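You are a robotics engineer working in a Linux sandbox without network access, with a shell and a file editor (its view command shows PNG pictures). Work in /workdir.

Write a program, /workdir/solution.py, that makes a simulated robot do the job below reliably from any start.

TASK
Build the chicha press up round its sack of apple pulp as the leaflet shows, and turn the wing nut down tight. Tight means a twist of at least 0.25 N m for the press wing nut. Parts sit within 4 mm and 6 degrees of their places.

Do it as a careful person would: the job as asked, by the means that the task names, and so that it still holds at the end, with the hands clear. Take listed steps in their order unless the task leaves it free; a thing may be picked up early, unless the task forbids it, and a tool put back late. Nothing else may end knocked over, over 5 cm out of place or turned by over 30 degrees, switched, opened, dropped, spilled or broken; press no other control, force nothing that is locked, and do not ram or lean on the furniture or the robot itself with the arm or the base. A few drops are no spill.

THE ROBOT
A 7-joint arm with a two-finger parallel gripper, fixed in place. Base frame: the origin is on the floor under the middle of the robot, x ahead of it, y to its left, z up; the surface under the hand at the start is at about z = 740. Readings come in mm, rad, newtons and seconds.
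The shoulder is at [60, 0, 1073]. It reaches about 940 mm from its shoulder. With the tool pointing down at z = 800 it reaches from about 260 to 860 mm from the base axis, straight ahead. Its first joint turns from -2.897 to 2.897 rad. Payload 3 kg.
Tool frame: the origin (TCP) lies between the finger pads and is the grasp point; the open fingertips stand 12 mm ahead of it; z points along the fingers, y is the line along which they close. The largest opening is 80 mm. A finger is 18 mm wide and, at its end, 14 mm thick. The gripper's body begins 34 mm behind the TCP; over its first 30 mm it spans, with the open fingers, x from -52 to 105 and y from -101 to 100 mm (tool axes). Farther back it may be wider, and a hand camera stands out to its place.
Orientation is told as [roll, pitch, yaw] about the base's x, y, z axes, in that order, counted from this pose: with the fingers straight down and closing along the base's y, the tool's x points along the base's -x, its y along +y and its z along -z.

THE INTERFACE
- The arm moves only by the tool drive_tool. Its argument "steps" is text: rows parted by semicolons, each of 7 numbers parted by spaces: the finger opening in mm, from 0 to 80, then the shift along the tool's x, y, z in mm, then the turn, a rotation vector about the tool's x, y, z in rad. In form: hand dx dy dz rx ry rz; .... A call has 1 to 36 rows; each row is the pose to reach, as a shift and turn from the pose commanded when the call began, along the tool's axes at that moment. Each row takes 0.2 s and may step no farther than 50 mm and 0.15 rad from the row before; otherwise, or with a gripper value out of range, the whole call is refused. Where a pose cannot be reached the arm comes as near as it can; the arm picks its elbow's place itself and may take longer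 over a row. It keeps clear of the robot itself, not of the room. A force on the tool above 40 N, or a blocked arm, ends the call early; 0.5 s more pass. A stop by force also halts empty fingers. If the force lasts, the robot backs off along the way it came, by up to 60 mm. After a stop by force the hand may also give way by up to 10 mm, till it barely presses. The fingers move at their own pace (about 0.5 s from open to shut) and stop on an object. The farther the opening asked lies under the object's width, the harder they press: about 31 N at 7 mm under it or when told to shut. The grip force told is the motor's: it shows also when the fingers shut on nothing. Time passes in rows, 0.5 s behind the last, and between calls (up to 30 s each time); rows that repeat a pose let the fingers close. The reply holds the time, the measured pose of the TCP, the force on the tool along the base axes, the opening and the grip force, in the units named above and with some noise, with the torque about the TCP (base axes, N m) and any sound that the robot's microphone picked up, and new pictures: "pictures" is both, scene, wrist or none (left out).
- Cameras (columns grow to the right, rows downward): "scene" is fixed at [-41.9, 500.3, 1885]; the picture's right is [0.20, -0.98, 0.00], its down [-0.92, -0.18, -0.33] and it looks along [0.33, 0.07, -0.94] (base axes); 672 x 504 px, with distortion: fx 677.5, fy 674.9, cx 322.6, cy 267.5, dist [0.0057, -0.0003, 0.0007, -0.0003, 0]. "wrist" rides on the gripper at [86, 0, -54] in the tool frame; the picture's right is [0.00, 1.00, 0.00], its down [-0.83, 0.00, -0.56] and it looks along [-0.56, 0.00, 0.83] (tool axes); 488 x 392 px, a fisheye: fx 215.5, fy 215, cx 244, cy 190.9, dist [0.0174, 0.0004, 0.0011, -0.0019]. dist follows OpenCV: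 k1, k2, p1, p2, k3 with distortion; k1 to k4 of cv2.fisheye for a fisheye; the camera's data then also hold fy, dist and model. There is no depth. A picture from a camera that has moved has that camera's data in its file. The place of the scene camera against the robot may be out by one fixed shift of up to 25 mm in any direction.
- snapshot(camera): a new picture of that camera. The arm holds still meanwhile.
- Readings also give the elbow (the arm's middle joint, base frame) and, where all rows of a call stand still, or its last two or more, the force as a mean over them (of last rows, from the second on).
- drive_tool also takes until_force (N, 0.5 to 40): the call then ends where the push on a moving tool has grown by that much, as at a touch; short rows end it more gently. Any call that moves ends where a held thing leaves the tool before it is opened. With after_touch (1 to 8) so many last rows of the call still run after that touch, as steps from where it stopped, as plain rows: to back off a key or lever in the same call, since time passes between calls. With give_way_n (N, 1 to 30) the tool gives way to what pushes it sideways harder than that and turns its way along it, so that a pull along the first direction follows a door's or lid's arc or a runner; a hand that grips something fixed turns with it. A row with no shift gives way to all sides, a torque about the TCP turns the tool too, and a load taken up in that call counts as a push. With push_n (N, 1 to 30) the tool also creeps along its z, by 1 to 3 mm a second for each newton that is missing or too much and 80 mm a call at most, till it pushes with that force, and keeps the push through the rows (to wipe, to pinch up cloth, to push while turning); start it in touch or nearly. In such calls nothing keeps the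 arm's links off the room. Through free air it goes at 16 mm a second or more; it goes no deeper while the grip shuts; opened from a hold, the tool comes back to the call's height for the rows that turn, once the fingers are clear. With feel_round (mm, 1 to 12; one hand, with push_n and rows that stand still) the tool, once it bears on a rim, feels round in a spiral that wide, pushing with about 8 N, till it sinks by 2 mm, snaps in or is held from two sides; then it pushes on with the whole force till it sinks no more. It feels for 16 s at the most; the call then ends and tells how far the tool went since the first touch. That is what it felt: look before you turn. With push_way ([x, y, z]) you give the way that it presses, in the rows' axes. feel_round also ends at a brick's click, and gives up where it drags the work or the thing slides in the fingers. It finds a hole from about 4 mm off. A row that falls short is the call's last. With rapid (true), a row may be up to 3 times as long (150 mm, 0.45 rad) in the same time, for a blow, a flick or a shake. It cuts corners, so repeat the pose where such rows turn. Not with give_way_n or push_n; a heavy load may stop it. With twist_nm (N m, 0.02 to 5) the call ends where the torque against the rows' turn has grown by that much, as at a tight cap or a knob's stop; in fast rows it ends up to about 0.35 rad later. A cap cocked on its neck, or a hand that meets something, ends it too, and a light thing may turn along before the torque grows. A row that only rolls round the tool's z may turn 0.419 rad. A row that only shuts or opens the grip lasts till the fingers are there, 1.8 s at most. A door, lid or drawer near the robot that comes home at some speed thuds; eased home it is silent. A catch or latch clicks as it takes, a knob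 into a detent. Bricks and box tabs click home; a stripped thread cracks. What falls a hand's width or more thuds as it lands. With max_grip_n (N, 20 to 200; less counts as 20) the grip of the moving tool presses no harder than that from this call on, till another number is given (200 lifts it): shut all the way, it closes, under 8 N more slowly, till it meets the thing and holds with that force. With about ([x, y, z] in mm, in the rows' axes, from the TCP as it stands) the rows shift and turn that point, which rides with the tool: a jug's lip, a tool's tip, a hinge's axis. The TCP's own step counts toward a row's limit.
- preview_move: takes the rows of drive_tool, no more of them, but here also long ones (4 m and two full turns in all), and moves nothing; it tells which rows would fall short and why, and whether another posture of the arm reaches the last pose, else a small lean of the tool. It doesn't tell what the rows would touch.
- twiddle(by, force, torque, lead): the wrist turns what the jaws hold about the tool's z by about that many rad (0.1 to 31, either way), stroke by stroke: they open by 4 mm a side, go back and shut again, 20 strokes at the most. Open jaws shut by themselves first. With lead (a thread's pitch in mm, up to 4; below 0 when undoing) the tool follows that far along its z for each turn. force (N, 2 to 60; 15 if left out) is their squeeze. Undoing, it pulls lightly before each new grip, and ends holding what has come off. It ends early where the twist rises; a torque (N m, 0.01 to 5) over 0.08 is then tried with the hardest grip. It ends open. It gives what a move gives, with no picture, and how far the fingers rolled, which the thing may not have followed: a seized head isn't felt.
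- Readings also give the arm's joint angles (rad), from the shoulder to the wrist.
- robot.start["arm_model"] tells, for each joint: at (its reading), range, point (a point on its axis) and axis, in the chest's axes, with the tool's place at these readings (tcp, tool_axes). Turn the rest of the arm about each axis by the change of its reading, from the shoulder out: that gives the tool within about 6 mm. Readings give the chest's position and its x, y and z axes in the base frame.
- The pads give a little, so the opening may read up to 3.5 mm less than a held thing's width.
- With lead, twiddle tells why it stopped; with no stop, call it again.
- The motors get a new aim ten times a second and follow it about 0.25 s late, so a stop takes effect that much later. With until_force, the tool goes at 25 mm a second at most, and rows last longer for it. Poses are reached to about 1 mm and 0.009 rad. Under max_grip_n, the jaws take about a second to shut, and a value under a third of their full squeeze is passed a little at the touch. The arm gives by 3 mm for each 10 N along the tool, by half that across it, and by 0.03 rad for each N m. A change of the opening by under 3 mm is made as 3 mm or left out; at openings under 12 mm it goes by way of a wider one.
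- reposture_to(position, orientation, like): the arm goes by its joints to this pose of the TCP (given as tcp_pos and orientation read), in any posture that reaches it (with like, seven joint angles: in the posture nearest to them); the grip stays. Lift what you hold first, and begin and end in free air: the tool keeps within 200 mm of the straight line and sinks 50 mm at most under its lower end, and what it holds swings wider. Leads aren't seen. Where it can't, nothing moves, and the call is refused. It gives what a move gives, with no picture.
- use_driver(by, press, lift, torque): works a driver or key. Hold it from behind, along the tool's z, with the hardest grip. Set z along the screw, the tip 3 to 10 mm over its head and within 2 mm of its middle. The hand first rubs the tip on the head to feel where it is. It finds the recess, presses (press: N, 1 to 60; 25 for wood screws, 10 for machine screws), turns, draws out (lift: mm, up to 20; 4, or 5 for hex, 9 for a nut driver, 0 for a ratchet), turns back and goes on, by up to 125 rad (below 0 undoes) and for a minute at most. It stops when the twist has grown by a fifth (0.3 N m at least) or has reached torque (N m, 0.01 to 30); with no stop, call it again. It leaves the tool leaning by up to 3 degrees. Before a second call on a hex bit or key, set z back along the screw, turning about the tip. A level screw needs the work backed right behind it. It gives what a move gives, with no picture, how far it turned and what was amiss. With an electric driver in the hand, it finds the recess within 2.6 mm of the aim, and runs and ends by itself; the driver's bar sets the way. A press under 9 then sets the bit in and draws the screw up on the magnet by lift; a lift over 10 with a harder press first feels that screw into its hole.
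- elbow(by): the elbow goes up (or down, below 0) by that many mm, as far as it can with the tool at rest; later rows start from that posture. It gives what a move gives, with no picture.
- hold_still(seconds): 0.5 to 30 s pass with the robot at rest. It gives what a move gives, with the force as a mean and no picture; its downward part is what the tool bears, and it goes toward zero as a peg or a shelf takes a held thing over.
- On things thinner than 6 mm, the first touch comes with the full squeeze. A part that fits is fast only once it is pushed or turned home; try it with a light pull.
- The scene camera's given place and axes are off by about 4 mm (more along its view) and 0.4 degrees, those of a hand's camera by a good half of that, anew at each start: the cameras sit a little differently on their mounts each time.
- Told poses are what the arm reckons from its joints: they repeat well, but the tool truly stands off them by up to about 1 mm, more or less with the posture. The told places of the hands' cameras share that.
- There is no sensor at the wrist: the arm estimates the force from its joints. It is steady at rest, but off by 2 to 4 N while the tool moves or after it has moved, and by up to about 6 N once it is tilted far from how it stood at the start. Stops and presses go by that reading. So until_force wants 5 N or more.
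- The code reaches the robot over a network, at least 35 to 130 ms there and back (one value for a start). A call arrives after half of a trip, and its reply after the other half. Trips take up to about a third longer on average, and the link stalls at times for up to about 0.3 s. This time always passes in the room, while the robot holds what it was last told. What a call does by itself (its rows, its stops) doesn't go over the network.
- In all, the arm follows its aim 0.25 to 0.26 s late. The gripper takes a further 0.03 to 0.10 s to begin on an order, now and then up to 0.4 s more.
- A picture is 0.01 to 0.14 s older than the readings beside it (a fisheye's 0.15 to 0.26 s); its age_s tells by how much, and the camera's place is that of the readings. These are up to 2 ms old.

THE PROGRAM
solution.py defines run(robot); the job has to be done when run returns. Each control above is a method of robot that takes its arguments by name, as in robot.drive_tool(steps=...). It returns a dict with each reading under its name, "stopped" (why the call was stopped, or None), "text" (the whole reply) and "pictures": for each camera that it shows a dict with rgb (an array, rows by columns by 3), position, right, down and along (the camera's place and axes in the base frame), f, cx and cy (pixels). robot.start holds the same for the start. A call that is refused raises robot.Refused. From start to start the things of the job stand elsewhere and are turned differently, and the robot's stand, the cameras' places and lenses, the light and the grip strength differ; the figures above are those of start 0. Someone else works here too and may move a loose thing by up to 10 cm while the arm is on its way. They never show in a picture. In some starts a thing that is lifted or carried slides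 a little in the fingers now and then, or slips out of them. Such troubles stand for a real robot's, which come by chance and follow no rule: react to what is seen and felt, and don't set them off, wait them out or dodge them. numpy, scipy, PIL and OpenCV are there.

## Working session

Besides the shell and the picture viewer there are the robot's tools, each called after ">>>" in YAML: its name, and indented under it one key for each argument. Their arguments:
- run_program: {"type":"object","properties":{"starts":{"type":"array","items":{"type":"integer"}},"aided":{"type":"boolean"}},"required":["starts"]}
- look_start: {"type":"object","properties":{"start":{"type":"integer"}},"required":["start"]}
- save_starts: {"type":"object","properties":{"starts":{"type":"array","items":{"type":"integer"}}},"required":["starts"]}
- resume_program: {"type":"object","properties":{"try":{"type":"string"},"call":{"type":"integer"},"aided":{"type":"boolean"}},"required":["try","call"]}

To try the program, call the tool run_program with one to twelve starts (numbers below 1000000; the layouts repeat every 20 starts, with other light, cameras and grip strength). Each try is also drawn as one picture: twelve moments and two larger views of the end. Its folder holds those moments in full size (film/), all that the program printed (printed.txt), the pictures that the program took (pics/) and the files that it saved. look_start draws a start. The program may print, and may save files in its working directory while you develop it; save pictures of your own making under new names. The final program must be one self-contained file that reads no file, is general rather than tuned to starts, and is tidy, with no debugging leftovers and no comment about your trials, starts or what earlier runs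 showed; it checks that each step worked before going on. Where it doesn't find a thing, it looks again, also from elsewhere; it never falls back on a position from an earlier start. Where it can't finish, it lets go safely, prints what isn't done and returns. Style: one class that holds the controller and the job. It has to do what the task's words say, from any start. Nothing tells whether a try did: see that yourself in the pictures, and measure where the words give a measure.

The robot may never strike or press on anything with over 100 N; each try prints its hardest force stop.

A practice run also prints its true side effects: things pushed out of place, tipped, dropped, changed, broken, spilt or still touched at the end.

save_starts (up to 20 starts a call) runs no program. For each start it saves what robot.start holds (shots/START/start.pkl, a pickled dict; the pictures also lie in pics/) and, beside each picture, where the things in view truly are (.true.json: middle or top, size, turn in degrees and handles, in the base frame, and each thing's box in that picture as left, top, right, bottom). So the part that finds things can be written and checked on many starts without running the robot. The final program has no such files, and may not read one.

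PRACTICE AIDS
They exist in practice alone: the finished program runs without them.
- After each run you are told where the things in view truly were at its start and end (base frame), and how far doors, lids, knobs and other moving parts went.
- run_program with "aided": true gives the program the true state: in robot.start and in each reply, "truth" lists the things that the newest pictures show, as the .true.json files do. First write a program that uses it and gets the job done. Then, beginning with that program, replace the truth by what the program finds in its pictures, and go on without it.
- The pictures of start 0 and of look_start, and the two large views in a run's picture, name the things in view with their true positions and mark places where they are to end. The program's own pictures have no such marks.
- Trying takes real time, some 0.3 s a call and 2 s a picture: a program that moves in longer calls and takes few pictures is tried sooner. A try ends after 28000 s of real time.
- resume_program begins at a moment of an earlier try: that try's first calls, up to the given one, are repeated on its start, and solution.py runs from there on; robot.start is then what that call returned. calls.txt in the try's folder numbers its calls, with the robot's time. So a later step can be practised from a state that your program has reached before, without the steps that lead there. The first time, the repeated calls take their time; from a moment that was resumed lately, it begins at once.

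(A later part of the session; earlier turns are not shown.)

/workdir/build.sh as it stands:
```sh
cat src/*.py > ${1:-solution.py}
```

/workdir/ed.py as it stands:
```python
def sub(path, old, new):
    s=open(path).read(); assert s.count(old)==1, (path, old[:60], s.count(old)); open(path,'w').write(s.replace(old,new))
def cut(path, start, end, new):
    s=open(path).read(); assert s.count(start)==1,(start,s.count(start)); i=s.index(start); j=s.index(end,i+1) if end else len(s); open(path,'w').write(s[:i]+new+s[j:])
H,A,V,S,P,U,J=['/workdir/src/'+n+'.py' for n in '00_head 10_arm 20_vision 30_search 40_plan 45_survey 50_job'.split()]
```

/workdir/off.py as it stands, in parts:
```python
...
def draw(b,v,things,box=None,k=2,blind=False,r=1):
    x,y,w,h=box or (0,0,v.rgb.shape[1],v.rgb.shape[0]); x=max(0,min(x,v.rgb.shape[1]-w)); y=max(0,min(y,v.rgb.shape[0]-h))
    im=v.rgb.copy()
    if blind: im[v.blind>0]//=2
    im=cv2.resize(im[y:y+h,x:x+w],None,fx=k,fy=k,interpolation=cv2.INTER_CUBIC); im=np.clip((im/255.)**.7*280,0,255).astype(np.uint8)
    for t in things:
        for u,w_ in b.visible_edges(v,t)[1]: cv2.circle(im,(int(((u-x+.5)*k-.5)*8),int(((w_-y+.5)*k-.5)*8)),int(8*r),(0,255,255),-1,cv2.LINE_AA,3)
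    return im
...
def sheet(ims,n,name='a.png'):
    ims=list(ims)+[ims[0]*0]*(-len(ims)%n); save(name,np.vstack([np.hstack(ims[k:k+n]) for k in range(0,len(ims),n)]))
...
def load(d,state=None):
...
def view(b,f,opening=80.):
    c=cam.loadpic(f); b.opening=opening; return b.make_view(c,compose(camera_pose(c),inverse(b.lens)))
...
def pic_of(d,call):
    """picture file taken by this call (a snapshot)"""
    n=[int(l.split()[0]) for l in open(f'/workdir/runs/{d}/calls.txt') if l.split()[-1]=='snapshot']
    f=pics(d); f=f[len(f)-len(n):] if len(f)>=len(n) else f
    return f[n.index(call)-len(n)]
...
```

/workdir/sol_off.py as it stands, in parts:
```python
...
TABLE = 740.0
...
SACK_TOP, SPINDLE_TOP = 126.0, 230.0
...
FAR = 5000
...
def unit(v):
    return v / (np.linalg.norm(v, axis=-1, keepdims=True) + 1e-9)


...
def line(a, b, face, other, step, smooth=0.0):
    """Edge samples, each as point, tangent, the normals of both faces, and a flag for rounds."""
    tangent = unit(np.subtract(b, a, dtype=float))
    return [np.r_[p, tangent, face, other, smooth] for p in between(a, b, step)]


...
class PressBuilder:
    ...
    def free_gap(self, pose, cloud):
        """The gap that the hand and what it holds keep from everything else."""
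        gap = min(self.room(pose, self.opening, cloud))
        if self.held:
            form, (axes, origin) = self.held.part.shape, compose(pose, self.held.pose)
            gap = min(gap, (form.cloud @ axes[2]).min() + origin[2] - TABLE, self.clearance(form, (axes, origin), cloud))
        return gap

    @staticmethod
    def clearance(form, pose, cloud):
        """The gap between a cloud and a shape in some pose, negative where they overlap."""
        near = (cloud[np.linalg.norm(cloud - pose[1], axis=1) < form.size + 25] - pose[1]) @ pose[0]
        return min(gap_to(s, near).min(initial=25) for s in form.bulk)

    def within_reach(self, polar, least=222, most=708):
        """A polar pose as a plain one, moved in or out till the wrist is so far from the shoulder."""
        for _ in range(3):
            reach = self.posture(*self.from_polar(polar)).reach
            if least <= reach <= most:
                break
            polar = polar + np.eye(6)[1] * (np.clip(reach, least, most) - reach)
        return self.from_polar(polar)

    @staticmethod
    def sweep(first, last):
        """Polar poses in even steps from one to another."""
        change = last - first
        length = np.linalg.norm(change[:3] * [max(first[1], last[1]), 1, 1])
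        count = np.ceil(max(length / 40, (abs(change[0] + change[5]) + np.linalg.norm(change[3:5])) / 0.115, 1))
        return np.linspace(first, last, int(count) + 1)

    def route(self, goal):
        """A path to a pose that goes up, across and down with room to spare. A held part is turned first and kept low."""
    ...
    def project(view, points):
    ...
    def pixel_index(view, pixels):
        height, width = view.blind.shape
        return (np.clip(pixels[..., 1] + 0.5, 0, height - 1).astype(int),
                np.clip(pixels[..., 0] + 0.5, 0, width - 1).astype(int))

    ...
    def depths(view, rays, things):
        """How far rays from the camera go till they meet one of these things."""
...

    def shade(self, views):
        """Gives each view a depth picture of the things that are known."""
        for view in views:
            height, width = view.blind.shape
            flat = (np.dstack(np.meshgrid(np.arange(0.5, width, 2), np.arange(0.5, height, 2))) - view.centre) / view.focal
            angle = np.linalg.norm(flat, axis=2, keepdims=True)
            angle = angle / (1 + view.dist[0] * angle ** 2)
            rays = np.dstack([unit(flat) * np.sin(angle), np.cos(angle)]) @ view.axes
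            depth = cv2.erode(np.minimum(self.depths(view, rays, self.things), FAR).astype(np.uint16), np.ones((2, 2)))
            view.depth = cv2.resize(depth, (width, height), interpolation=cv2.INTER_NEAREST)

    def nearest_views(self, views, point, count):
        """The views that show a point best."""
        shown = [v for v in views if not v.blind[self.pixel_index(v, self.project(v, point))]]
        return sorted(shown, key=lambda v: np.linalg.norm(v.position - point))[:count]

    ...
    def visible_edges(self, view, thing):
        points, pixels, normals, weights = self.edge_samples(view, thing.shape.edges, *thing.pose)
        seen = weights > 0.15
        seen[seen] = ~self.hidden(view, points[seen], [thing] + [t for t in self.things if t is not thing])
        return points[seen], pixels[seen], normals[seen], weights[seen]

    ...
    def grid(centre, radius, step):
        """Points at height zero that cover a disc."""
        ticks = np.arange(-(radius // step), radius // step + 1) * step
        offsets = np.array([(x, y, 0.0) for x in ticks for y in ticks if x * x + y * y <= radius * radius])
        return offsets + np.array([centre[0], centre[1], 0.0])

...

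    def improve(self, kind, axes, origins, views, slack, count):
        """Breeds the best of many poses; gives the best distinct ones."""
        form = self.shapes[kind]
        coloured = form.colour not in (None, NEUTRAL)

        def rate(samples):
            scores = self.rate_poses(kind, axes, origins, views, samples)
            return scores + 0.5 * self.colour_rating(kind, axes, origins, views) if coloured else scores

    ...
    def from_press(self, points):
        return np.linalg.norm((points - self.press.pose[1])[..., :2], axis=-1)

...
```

```bash
cd /workdir && grep -n "DROP\|UNKNOWN\|RESULT\|RECOVER\|inspect\|-> missing" runs/023_start63/log.txt | cut -c1-200 | head -70; ls runs/023_start63 | tr '\n' ' '
```

```text
9: inspect [264.9 534.8 797.5] before: missing  | low [('stave', 0.56, array([265., 535., 798.])), ('stave', 0.52, array([271., 570., 798.])), ('plate', 0.54, array([ 295., -237.,  755.]))]
10:   -> missing  | low [('plate', 0.54, array([ 295., -237.,  755.]))] call 41
11: inspect [ 295.  -237.5  755.5] before: missing  | low [('plate', 0.54, array([ 295., -237.,  755.]))]
12:   -> missing  | low [] call 50
20:DROP stave at [ 49.1 -77.6 193.5] row 29/34 tilt 0.45 call 63
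23:RECOVER held True 0.0 at [ 455.4  295.2 1022.7] call 65
25: inspect [455.4 295.2 770. ] before: missing stave:1 | low []
26:   -> missing  | low [] call 82
39:RESULT stave OK tries 3 call 102 t 252.0
45:DROP stave at [-21.9 -65.3 231.9] row 9/12 tilt 0.05 call 113
49:RECOVER held True 0.0 at [ 502.6  287.6 1030.5] call 115
51: inspect [502.6 287.6 770. ] before: missing stave:1 | low []
52:   -> missing stave:1 | low [] call 133
53:   UNKNOWN stave (array([802., 246., 745.]), 'press frame', array([-322. ,  -25.1,    5. ]), 58.0, 90)
67:RESULT stave OK tries 3 call 174 t 413.3
73:DROP stave at [ 221.4 -134.9  105.8] row 17/38 tilt 0.12 call 185
76:RECOVER held True 0.0 at [254.6 357.3 906.2] call 187
77: inspect [254.6 357.3 770. ] before: missing stave:1 | low []
78:   -> missing  | low [] call 197
91:RESULT stave OK tries 3 call 215 t 501.6
97:DROP stave at [-55.9 -36.7 261.9] row 19/23 tilt 0.22 call 226
101:RECOVER held True 0.0 at [ 547.2  220.3 1055.4] call 228
103: inspect [547.2 220.3 770. ] before: missing stave:1 | low []
104:   -> missing  | low [('block', 0.43, array([625.,  83., 762.]))] call 245
105:   UNKNOWN block (array([629.,  77., 751.]), 'press frame', array([-148.9,  143.7,   11. ]), -3.0, 90)
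117:RESULT stave OK tries 3 call 263 t 605.8
123:DROP stave at [ 202.6 -334.5  213.6] row 4/20 tilt 0.41 call 273
126:RECOVER held True 0.0 at [ 297.1  514.4 1005.7] call 275
127: inspect [297.1 514.4 770. ] before: missing stave:1 | low [('block', 0.43, array([625.,  83., 762.]))]
131:   -> missing  | low [('block', 0.43, array([625.,  83., 762.]))] call 285
132:   UNKNOWN block (array([629.,  77., 751.]), 'press frame', array([-148.9,  143.7,   11. ]), -3.0, 90)
146:RESULT stave OK tries 3 call 305 t 693.5
161:RECOVER held False 45.4 at [581.4 -39.3 936.4] call 322
162: inspect [581.4 -39.3 770. ] before: missing stave:1 | low [('block', 0.43, array([625.,  83., 762.]))]
167:   -> missing  | low [] call 331
175:DROP stave at [  3.1 -10.7 317.7] row 31/36 tilt 0.24 call 346
179:RECOVER held True 0.0 at [ 452.5  263.1 1117.6] call 348
185: inspect [452.5 263.1 770. ] before: missing stave:1 | low []
190:   -> missing stave:1 | low [] call 365
191:   UNKNOWN stave (array([458., 251., 870.]), 'press frame', array([ 22. , -30.4, 130. ]), -94.0, 90)
199: inspect [383.5 422.3 779.7] before: missing stave:1 | low []
203:   -> missing stave:1 | low [] call 397
204:   UNKNOWN stave (array([458., 251., 870.]), 'press frame', array([ 22. , -30.4, 130. ]), -94.0, 90)
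205: inspect [408.9 517.8 780. ] before: missing stave:1 | low []
208:   -> missing stave:1 | low [] call 405
209:   UNKNOWN stave (array([458., 251., 870.]), 'press frame', array([ 22. , -30.4, 130. ]), -94.0, 90)
222: inspect [402.  414.9 778.4] before: missing stave:1 | low []
225:   -> missing stave:1 | low [] call 455
226:   UNKNOWN stave (array([458., 251., 870.]), 'press frame', array([ 22. , -30.4, 130. ]), -94.0, 90)
227: inspect [539.  482.6 768.5] before: missing stave:1 | low []
230:   -> missing stave:1 | low [] call 463
231:   UNKNOWN stave (array([458., 251., 870.]), 'press frame', array([ 22. , -30.4, 130. ]), -94.0, 90)
264:RECOVER held False 79.5 at [477.5 219.3 994.5] call 515
268: inspect [477.5 219.3 770. ] before: missing stave:1 | low [('stave', 0.53, array([430., 259., 843.]))]
271:   -> missing stave:1 | low [('stave', 0.47, array([427., 261., 870.]))] call 532
272:   UNKNOWN stave (array([417., 267., 846.]), 'press frame', array([ 63. , -46.5, 106. ]), 56.0, 163)
273:RESULT stave FAILED tries 8 call 532 t 1226.8
279:RECOVER held False 44.5 at [ 447.3  243.4 1001.1] call 534
283: inspect [447.3 243.4 770. ] before: missing stave:1 | low []
286:   -> missing stave:1 | low [] call 551
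287:   UNKNOWN stave (array([417., 267., 846.]), 'press frame', array([ 63. , -46.5, 106. ]), 56.0, 163)
288:   UNKNOWN stave (array([433., 253., 865.]), 'press frame', array([ 47. , -32.5, 125. ]), -124.0, 160)
291: inspect [429.6 261.  862.3] before: missing  | low [('stave', 0.55, array([430., 261., 862.]))]
292:   -> missing stave:1 | low [] call 580
293:   UNKNOWN stave (array([417., 267., 846.]), 'press frame', array([ 63. , -46.5, 106. ]), 56.0, 163)
294:   UNKNOWN stave (array([433., 253., 865.]), 'press frame', array([ 47. , -32.5, 125. ]), -124.0, 160)
295: inspect [448.9 418.6 779.4] before: missing stave:1 | low []
297:   -> missing stave:1 | low [] call 588
298:   UNKNOWN stave (array([417., 267., 846.]), 'press frame', array([ 63. , -46.5, 106. ]), 56.0, 163)
299:   UNKNOWN stave (array([433., 253., 865.]), 'press frame', array([ 47. , -32.5, 125. ]), -124.0, 160)
calls.txt drop_0065.pkl drop_0115.pkl drop_0187.pkl drop_0228.pkl drop_0275.pkl drop_0348.pkl drop_0626.pkl exam_0074.pkl exam_0125.pkl exam_0237.pkl exam_0357.pkl exam_0515.pkl exam_0524.pkl exam_0543.pkl film film.png log.txt pics printed.txt solution.py state_0050.pkl state_0082.pkl state_0102.pkl state_0156.pkl state_0174.pkl state_0197.pkl state_0215.pkl state_0245.pkl state_0263.pkl state_0287.pkl state_0305.pkl state_0320.pkl state_0333.pkl state_0405.pkl state_0463.pkl state_0532.pkl state_0612.pkl truth.pkl 
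```

```bash
cd /workdir && grep -n "DROP\|UNKNOWN\|RESULT\|RECOVER\|inspect\|-> missing\|trouble" runs/023_start70/log.txt | cut -c1-180 | head -80; ls runs/023_start70 | tr '\n' ' '
```

```text
8: inspect [ 362.5 -202.6  755.5] before: missing  | low [('plate', 0.57, array([ 363., -203.,  755.])), ('nut', 0.6, array([391., -94., 754.]))]
13:   -> missing  | low [('nut', 0.6, array([391., -94., 754.]))] call 43
14: inspect [390.8 -94.2 754. ] before: missing  | low [('nut', 0.6, array([391., -94., 754.]))]
19:   -> missing  | low [] call 51
27:DROP stave at [ 62.9 -84.6 162.5] row 8/15 tilt 0.19 call 63
29:  trouble: dev drop
30:RECOVER held True 0.0 at [424.8 349.8 960.4] call 65
32: inspect [424.8 349.8 770. ] before: missing stave:1 | low []
33:   -> missing  | low [('stave', 0.7, array([423., 457., 773.]))] call 83
46:RESULT stave OK tries 3 call 100 t 238.0
52:DROP stave at [-24.1 -71.  258.5] row 24/26 tilt 0.14 call 112
54:  trouble: dev drop
55:RECOVER held True 0.0 at [ 502.3  337.1 1029.8] call 114
57: inspect [502.3 337.1 770. ] before: missing stave:1 | low [('stave', 0.7, array([423., 457., 773.]))]
58:   -> missing  | low [('stave', 0.7, array([423., 457., 773.])), ('stave', 0.71, array([488., 345., 855.]))] call 132
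81:RESULT stave OK tries 4 call 170 t 394.2
87:DROP stave at [-49.2 -46.2 263.3] row 10/12 tilt 0.12 call 181
90:  trouble: dev drop
91:RECOVER held True 0.0 at [ 534.9  311.1 1030.2] call 183
93: inspect [534.9 311.1 770. ] before: missing stave:1 | low [('stave', 0.7, array([423., 457., 773.]))]
94:   -> missing  | low [('stave', 0.7, array([423., 457., 773.])), ('stave', 0.77, array([670., 375., 754.]))] call 200
108:RESULT stave OK tries 3 call 218 t 491.4
114:DROP stave at [-93.8  -1.4 236.4] row 24/28 tilt 0.41 call 231
117:  trouble: dev drop
118:RECOVER held True 0.0 at [ 549.2  270.8 1029. ] call 233
124: inspect [549.2 270.8 770. ] before: missing stave:1 | low [('stave', 0.7, array([423., 457., 773.])), ('stave', 0.77, array([670., 375., 754.]))]
129:   -> missing  | low [('stave', 0.7, array([423., 457., 773.])), ('stave', 0.77, array([670., 375., 754.]))] call 250
143:RESULT stave OK tries 3 call 274 t 606.2
149:DROP stave at [-57.6   5.2 260.6] row 32/36 tilt 0.24 call 287
152:  trouble: dev drop
153:RECOVER held True 0.0 at [ 536.5  229.6 1054.5] call 289
155: inspect [536.5 229.6 770. ] before: missing stave:1 | low [('stave', 0.7, array([423., 457., 773.])), ('stave', 0.77, array([670., 375., 754.]))]
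156:   -> missing  | low [('stave', 0.7, array([423., 457., 773.])), ('stave', 0.77, array([670., 375., 754.]))] call 306
183:  trouble: the stave sticks 35 mm above its place
184:RECOVER held True 10.2 at [533.1 234.9 937.9] call 364
191: inspect [533.1 234.9 770. ] before: missing  | low [('stave', 0.7, array([423., 457., 773.])), ('stave', 0.77, array([670., 375., 754.]))]
192:   -> missing  | low [('stave', 0.7, array([423., 457., 773.])), ('stave', 0.77, array([670., 375., 754.]))] call 387
204:RESULT stave OK tries 5 call 406 t 834.0
211:DROP stave at [ 55.1 -52.3 262. ] row 27/30 tilt 0.22 call 417
214:  trouble: dev drop
215:RECOVER held True 0.0 at [ 417.7  316.7 1059. ] call 419
217: inspect [417.7 316.7 770. ] before: missing stave:1 | low [('stave', 0.77, array([670., 375., 754.]))]
218:   -> missing  | low [('stave', 0.77, array([670., 375., 754.]))] call 436
243:RESULT stave OK tries 4 call 482 t 997.1
271:DROP stave at [ 11.7  50.8 315.5] row 24/30 tilt 0.38 call 529
273:  trouble: dev drop
274:RECOVER held True 0.0 at [ 465.8  240.5 1105.8] call 531
276: inspect [465.8 240.5 770. ] before: missing stave:1 | low [('stave', 0.77, array([670., 375., 754.]))]
277:   -> missing  | low [('stave', 0.77, array([670., 375., 754.]))] call 548
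278:   UNKNOWN stave (array([303., 178., 745.]), 'press frame', array([177.9,  92.4,   5. ]), -162.0, 90)
282: inspect [620.  373.4 756. ] before: missing stave:1 | low [('stave', 0.77, array([670., 375., 754.]))]
284:   -> missing  | low [('stave', 0.75, array([670., 376., 754.])), ('stave', 0.5, array([602., 393., 748.]))] call 565
285:   UNKNOWN stave (array([303., 178., 745.]), 'press frame', array([177.9,  92.4,   5. ]), -162.0, 90)
289:  trouble: the stave is not where it was
290:RECOVER held False 58.0 at [568.5 439.5 837.5] call 568
291: inspect [568.5 439.5 770. ] before: missing stave:1 | low [('stave', 0.75, array([670., 376., 754.]))]
292:   -> missing  | low [('stave', 0.75, array([670., 376., 754.])), ('stave', 0.49, array([601., 394., 747.]))] call 577
293:   UNKNOWN stave (array([303., 178., 745.]), 'press frame', array([177.9,  92.4,   5. ]), -162.0, 90)
298:  trouble: the stave is not where it was
299:RESULT stave FAILED tries 8 call 582 t 1279.0
303: inspect [670.7 265.  754.5] before: missing stave:1 | low []
304:   -> missing  | low [] call 597
305:   UNKNOWN stave (array([596., 390., 757.]), 'press frame', array([-115.5, -119.1,   17. ]), -145.0, 90)
306:   UNKNOWN stave (array([303., 178., 745.]), 'press frame', array([177.9,  92.4,   5. ]), -162.0, 90)
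307:  trouble: the stave can be neither taken nor pushed free
308:RECOVER held False 80.0 at [671.1 265.8 890.5] call 597
309: inspect [671.1 265.8 770. ] before: missing  | low []
310:   -> missing  | low [] call 606
311:   UNKNOWN stave (array([596., 390., 757.]), 'press frame', array([-115.5, -119.1,   17. ]), -145.0, 90)
312:   UNKNOWN stave (array([303., 178., 745.]), 'press frame', array([177.9,  92.4,   5. ]), -162.0, 90)
313:RESULT stave FAILED tries 3 call 606 t 1390.8
calls.txt drop_0065.pkl drop_0114.pkl drop_0183.pkl drop_0233.pkl drop_0289.pkl drop_0419.pkl drop_0531.pkl exam_0075.pkl exam_0124.pkl exam_0192.pkl exam_0242.pkl exam_0298.pkl exam_0379.pkl exam_0428.pkl exam_0482.pkl exam_0540.pkl film film.png log.txt pics printed.txt solution.py state_0051.pkl state_0083.pkl state_0100.pkl state_0132.pkl state_0152.pkl state_0170.pkl state_0200.pkl state_0218.pkl state_0252.pkl state_0274.pkl state_0306.pkl state_0387.pkl state_0406.pkl state_0436.pkl state_0455.pkl state_0482.pkl state_0498.pkl state_0517.pkl state_0548.pkl state_0565.pkl state_0577.pkl state_0582.pkl truth.pkl 
```

```bash
cd /workdir && export OMP_NUM_THREADS=1 OPENBLAS_NUM_THREADS=1 && cat > t40.py <<'E'
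from off import *
def snaps(d): return [int(l.split()[0]) for l in open(f'/workdir/runs/{d}/calls.txt') if l.split()[-1]=='snapshot']
ims=[]
for d,s,a,z in (('023_start63','0348',348,365),('023_start70','0548',548,565)):
    b=load(d,s); C=[c for c in snaps(d) if a<c<=z]; print(C)
    for c in C[-8:] if d.endswith('63') else C[-4:]:
        ims.append(draw(b,view(b,pic_of(d,c)),[],(64,20,360,280),1.25))
sheet(ims,4)
E
python t40.py
```

```text
[351, 353, 355, 357, 359, 361, 363, 365]
[553, 559, 561, 563, 565]
```

View /workdir/v/a.png

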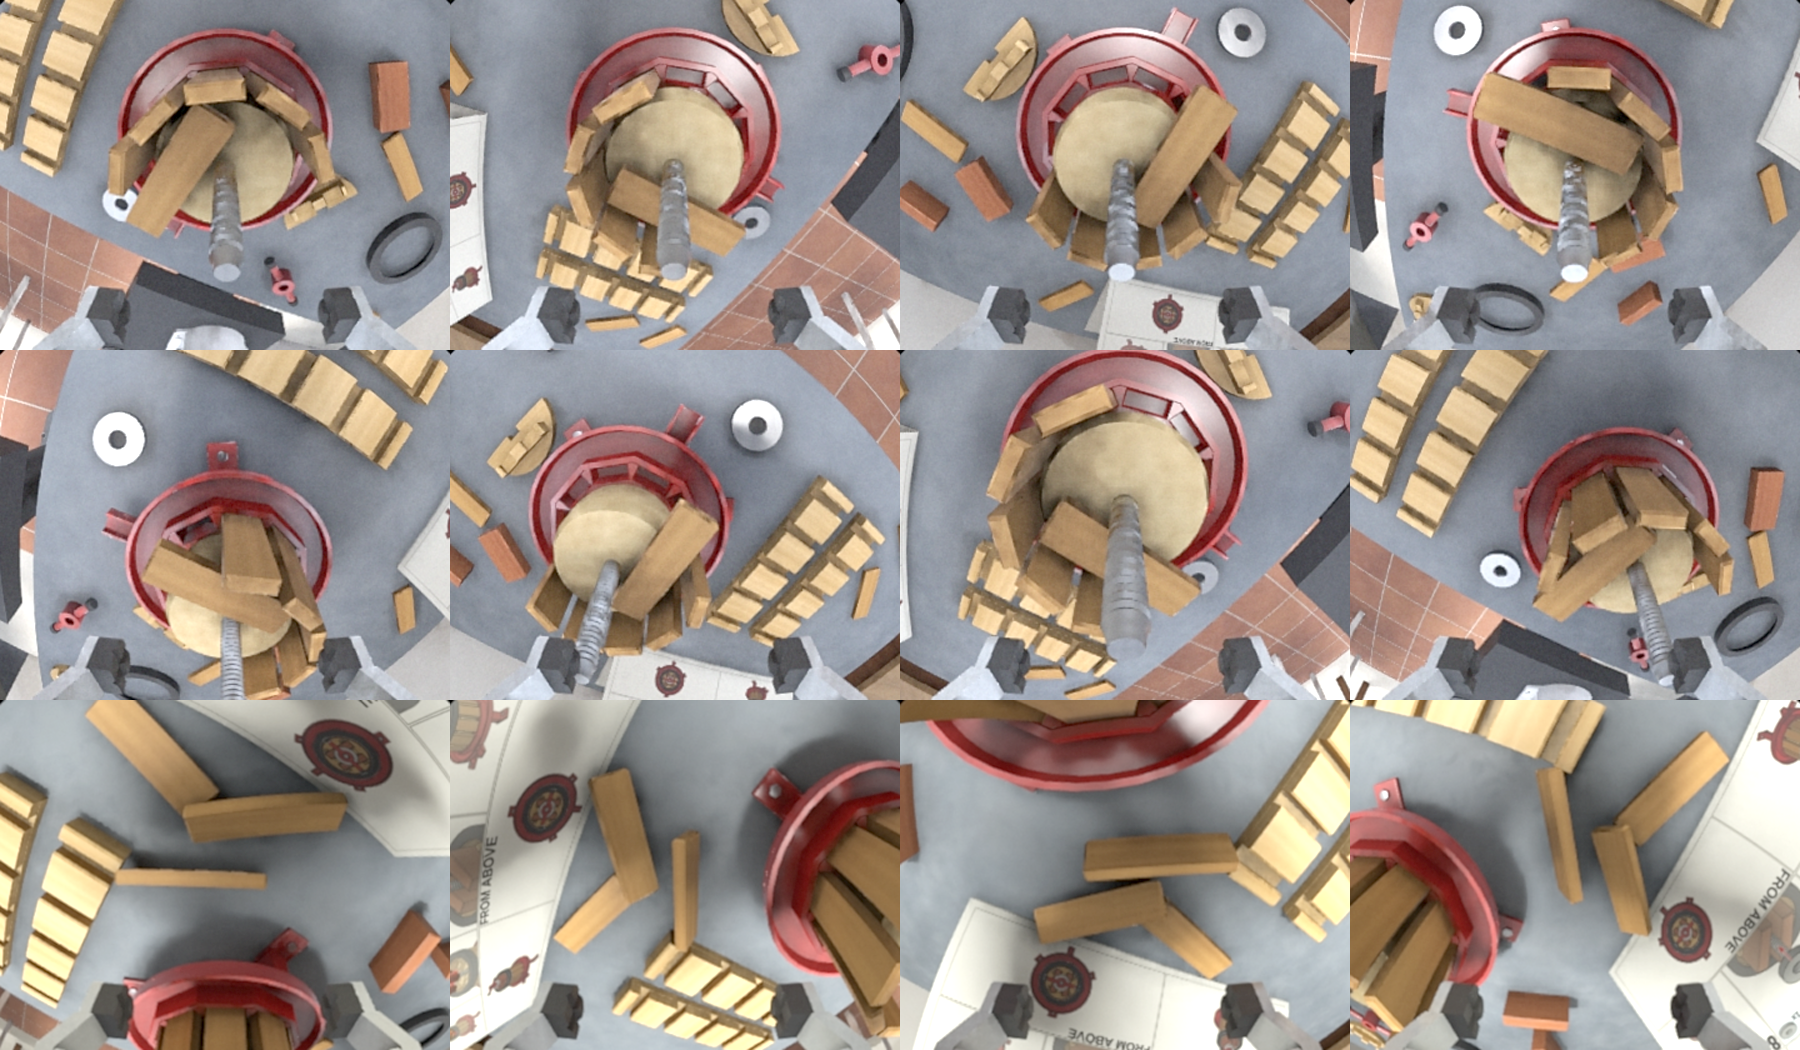

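```bash
cd /workdir && export OMP_NUM_THREADS=1 OPENBLAS_NUM_THREADS=1 && cat > e2.py <<'E'
from ed import *
cut(V,"    def shade(self, views):","    def nearest_views(",'''    @staticmethod
    def rays(view, pixels):
        """The directions in which the hand camera sees these pixels."""
        flat = (pixels - view.centre) / view.focal
        angle = np.linalg.norm(flat, axis=-1, keepdims=True)
        angle = angle / (1 + view.dist[0] * angle ** 2)
        return np.concatenate([unit(flat) * np.sin(angle), np.cos(angle)], -1) @ view.axes

    def shade(self, views):
        """Gives each view a depth picture of the things that are known."""
        for view in views:
            height, width = view.blind.shape
            rays = self.rays(view, np.dstack(np.meshgrid(np.arange(0.5, width, 2), np.arange(0.5, height, 2))))
            depth = cv2.erode(np.minimum(self.depths(view, rays, self.things), FAR).astype(np.uint16), np.ones((2, 2)))
            view.depth = cv2.resize(depth, (width, height), interpolation=cv2.INTER_NEAREST)

''')
sub(S,"    def improve(self, kind,",'''    def loose_edges(self, views, centre, radius):
        """Points and tangents of the edges in space that most views agree on, and no known thing accounts for."""
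        cells = self.grid(centre, radius, 2.5)
        heights = np.arange(3, SPINDLE_TOP + 20, 2.5)
        points = np.vstack([cells[(self.from_press(cells) < 140) | (height < 90)] + (TABLE + height) * Z for height in heights])
        votes, planes = [], []
        for view in views:
            soft = cv2.GaussianBlur((np.log(view.rgb + 12.0) * 80 - 195).astype(np.uint8), (0, 0), 0.7)
            marks = cv2.dilate(cv2.Canny(soft, 18, 36, L2gradient=True), cv2.getStructuringElement(cv2.MORPH_CROSS, (3, 3)))
            index = self.pixel_index(view, self.project(view, points))
            shown = (view.blind[index] == 0) & (np.linalg.norm(points - view.position, axis=1) < view.depth[index] - 2)
            votes.append(shown * np.where(marks[index], 1, -1).astype(np.int8))
        votes = np.array(votes)
        kept = ((votes > 0).sum(0) >= 3) & (votes.sum(0) >= 2)
        points, votes = points[kept], votes[:, kept]
        for view, vote in zip(views, votes):
            pixels = self.project(view, points)
            flow = view.flow[self.pixel_index(view, pixels)].astype(float)
            angle = np.arctan2(flow[:, 1], flow[:, 0]) / 2
            ahead = self.rays(view, pixels + np.c_[-np.sin(angle), np.cos(angle)])
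            planes.append(unit(np.cross(ahead, self.rays(view, pixels))) * (vote[:, None] > 0))
        spreads, axes = np.linalg.eigh(np.einsum('vni,vnj->nij', planes, planes))
        return points, axes[:, :, 0], spreads, (votes > 0).sum(0), votes.sum(0)

    def improve(self, kind,''')
E
python e2.py && cat > t41.py <<'E'
from off import *
def snaps(d): return [int(l.split()[0]) for l in open(f'/workdir/runs/{d}/calls.txt') if l.split()[-1]=='snapshot']
ims=[]
for d,s,a,z,n in (('023_start63','0348',348,365,8),('023_start63','0348',348,357,4),('023_start70','0548',548,565,4)):
    b=load(d,s); C=[c for c in snaps(d) if a<c<=z][-n:]; V=[view(b,pic_of(d,c)) for c in C]; b.shade(V)
    c=b.press.pose[1] if d.endswith('63') else np.array([620,373,740.])
    t=time.time(); P,T,sp,pos,net=b.loose_edges(V,c,130); print(len(P),time.time()-t)
    ok=(sp[:,0]<.006*(pos-2))&(sp[:,1]>.08); print(ok.sum(), np.bincount(net[ok]))
    v=V[0]; soft = cv2.GaussianBlur((np.log(v.rgb + 12.0) * 80 - 195).astype(np.uint8), (0, 0), 0.7); m=cv2.Canny(soft, 18, 36, L2gradient=True)
    ims.append(cv2.resize(np.dstack([m]*3)[:390,49:439],(600,600)))
    for i,j in ((0,1),(0,2)):
        im=np.full((600,600,3),255,np.uint8)
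        for p,t_,w in zip(P[ok],T[ok],net[ok]):
            q=(p-c-(0,0,120))*2.2+300; cv2.line(im,(int(q[i]-2*t_[i]),int(600-q[j]+2*t_[j])),(int(q[i]+2*t_[i]),int(600-q[j]-2*t_[j])),(int(min(255,(w-2)*70)),0,int(max(0,255-(w-2)*90))),1)
        ims.append(im)
sheet(ims,3)
E
python t41.py
```

```text
39486 1.2856440544128418
5901 [   0    0 3354 1288  947  188  110    9    5]
25953 0.5227470397949219
5205 [   0    0 3878  983  344]
12437 0.2701077461242676
3432 [   0    0 2707  348  377]
```

View /workdir/v/a.png

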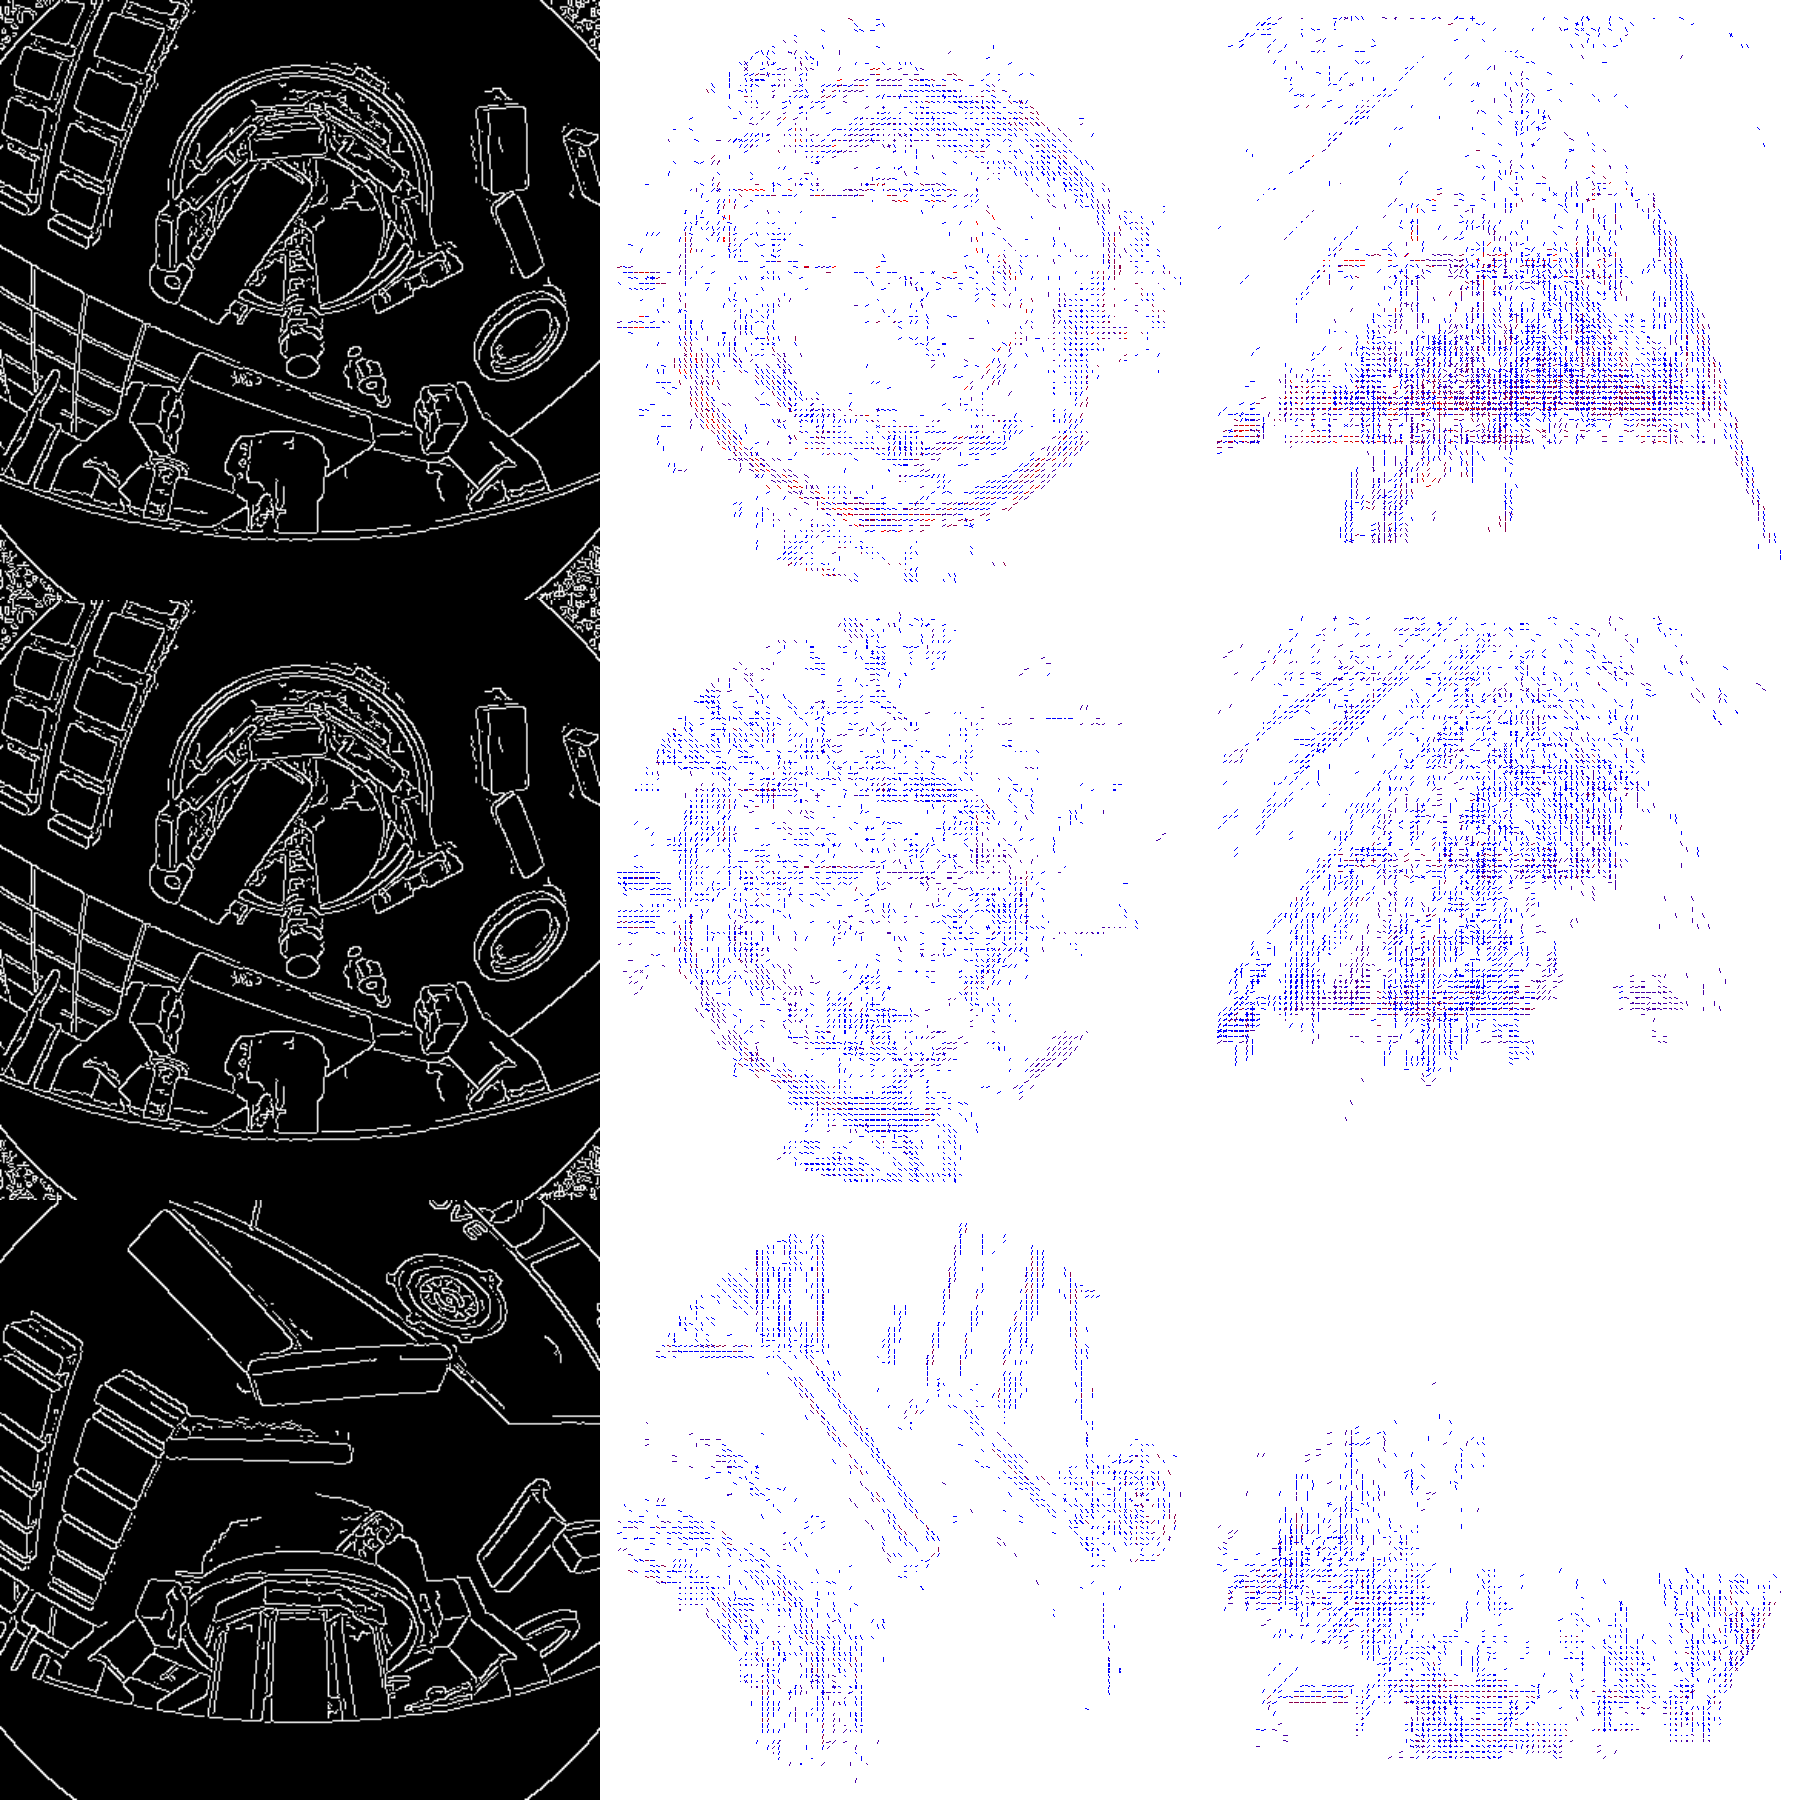

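```bash
cd /workdir && export OMP_NUM_THREADS=1 OPENBLAS_NUM_THREADS=1 && cat > e2.py <<'E'
from ed import *
cut(S,"    def loose_edges(self,","    def improve(self, kind,",'''    def edge_votes(self, view, colour):
        """A picture that is 1 on edges beside this colour, 0 on the edges of known things, and -1 elsewhere."""
        soft = cv2.GaussianBlur((np.log(view.rgb + 12.0) * 80 - 195).astype(np.uint8), (0, 0), 0.7)
        edges = cv2.dilate(cv2.Canny(soft, 22, 44, L2gradient=True), cv2.getStructuringElement(cv2.MORPH_CROSS, (3, 3)))
        beside = cv2.dilate((view.colours == colour).astype(np.uint8), np.ones((5, 5)))
        known = view.blind.copy()
        for thing in self.things:
            points, pixels, normals, _ = self.visible_edges(view, thing)
            half = normals[:, ::-1] * [-1, 1] * 5 * view.focal[0] / np.linalg.norm(points - view.position, axis=1)[:, None]
            cv2.polylines(known, list(np.rint([pixels - half, pixels + half]).astype(np.int32).swapaxes(0, 1)), False, 1, 4)
        return np.where(known, 0, np.where(edges * beside, 1, -1)).astype(np.int8)

    def loose_edges(self, views, colour, centre, radius):
        """Points and tangents of the edges in space that most views agree on, and no known thing accounts for."""
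        cells = self.grid(centre, radius, 2.5)
        heights = np.arange(3, SPINDLE_TOP + 20, 2.5)
        points = np.vstack([cells[(self.from_press(cells) < 140) | (height < 90)] + (TABLE + height) * Z for height in heights])
        votes, planes = [], []
        for view in views:
            index = self.pixel_index(view, self.project(view, points))
            shown = np.linalg.norm(points - view.position, axis=1) < view.depth[index] + 2
            votes.append(shown * self.edge_votes(view, colour)[index])
        votes = np.array(votes)
        kept = ((votes > 0).sum(0) >= 3) & (votes.sum(0) >= 2)
        points, votes = points[kept], votes[:, kept]
        for view, vote in zip(views, votes):
            pixels = self.project(view, points)
            flow = view.flow[self.pixel_index(view, pixels)].astype(float)
            angle = np.arctan2(flow[:, 1], flow[:, 0]) / 2
            ahead = self.rays(view, pixels + np.c_[-np.sin(angle), np.cos(angle)])
            planes.append(unit(np.cross(ahead, self.rays(view, pixels))) * (vote[:, None] > 0))
        spreads, axes = np.linalg.eigh(np.einsum('vni,vnj->nij', planes, planes))
        return points, axes[:, :, 0], spreads, (votes > 0).sum(0), votes.sum(0)

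''')
E
python e2.py && sed -i 's/b.loose_edges(V,c,130)/b.loose_edges(V,WOOD,c,130)/; s/^    v=V\[0\]; soft.*/    m=(b.edge_votes(V[0],WOOD).astype(int)*127+128).astype(np.uint8)/' t41.py && python t41.py
```

```text
Traceback (most recent call last):
  File "/workdir/t41.py", line 7, in <module>
    t=time.time(); P,T,sp,pos,net=b.loose_edges(V,WOOD,c,130); print(len(P),time.time()-t)
                                  ~~~~~~~~~~~~~^^^^^^^^^^^^^^
  File "/workdir/sol_off.py", line 927, in loose_edges
    votes.append(shown * self.edge_votes(view, colour)[index])
                         ~~~~~~~~~~~~~~~^^^^^^^^^^^^^^
  File "/workdir/sol_off.py", line 915, in edge_votes
    cv2.polylines(known, list(np.rint([pixels - half, pixels + half]).astype(np.int32).swapaxes(0, 1)), False, 1, 4)
    ~~~~~~~~~~~~~^^^^^^^^^^^^^^^^^^^^^^^^^^^^^^^^^^^^^^^^^^^^^^^^^^^^^^^^^^^^^^^^^^^^^^^^^^^^^^^^^^^^^^^^^^^^^^^^^^^
cv2.error: OpenCV(4.12.0) /io/opencv/modules/imgproc/src/drawing.cpp:2458: error: (-215:Assertion failed) p.checkVector(2, CV_32S) >= 0 in function 'polylines'
```

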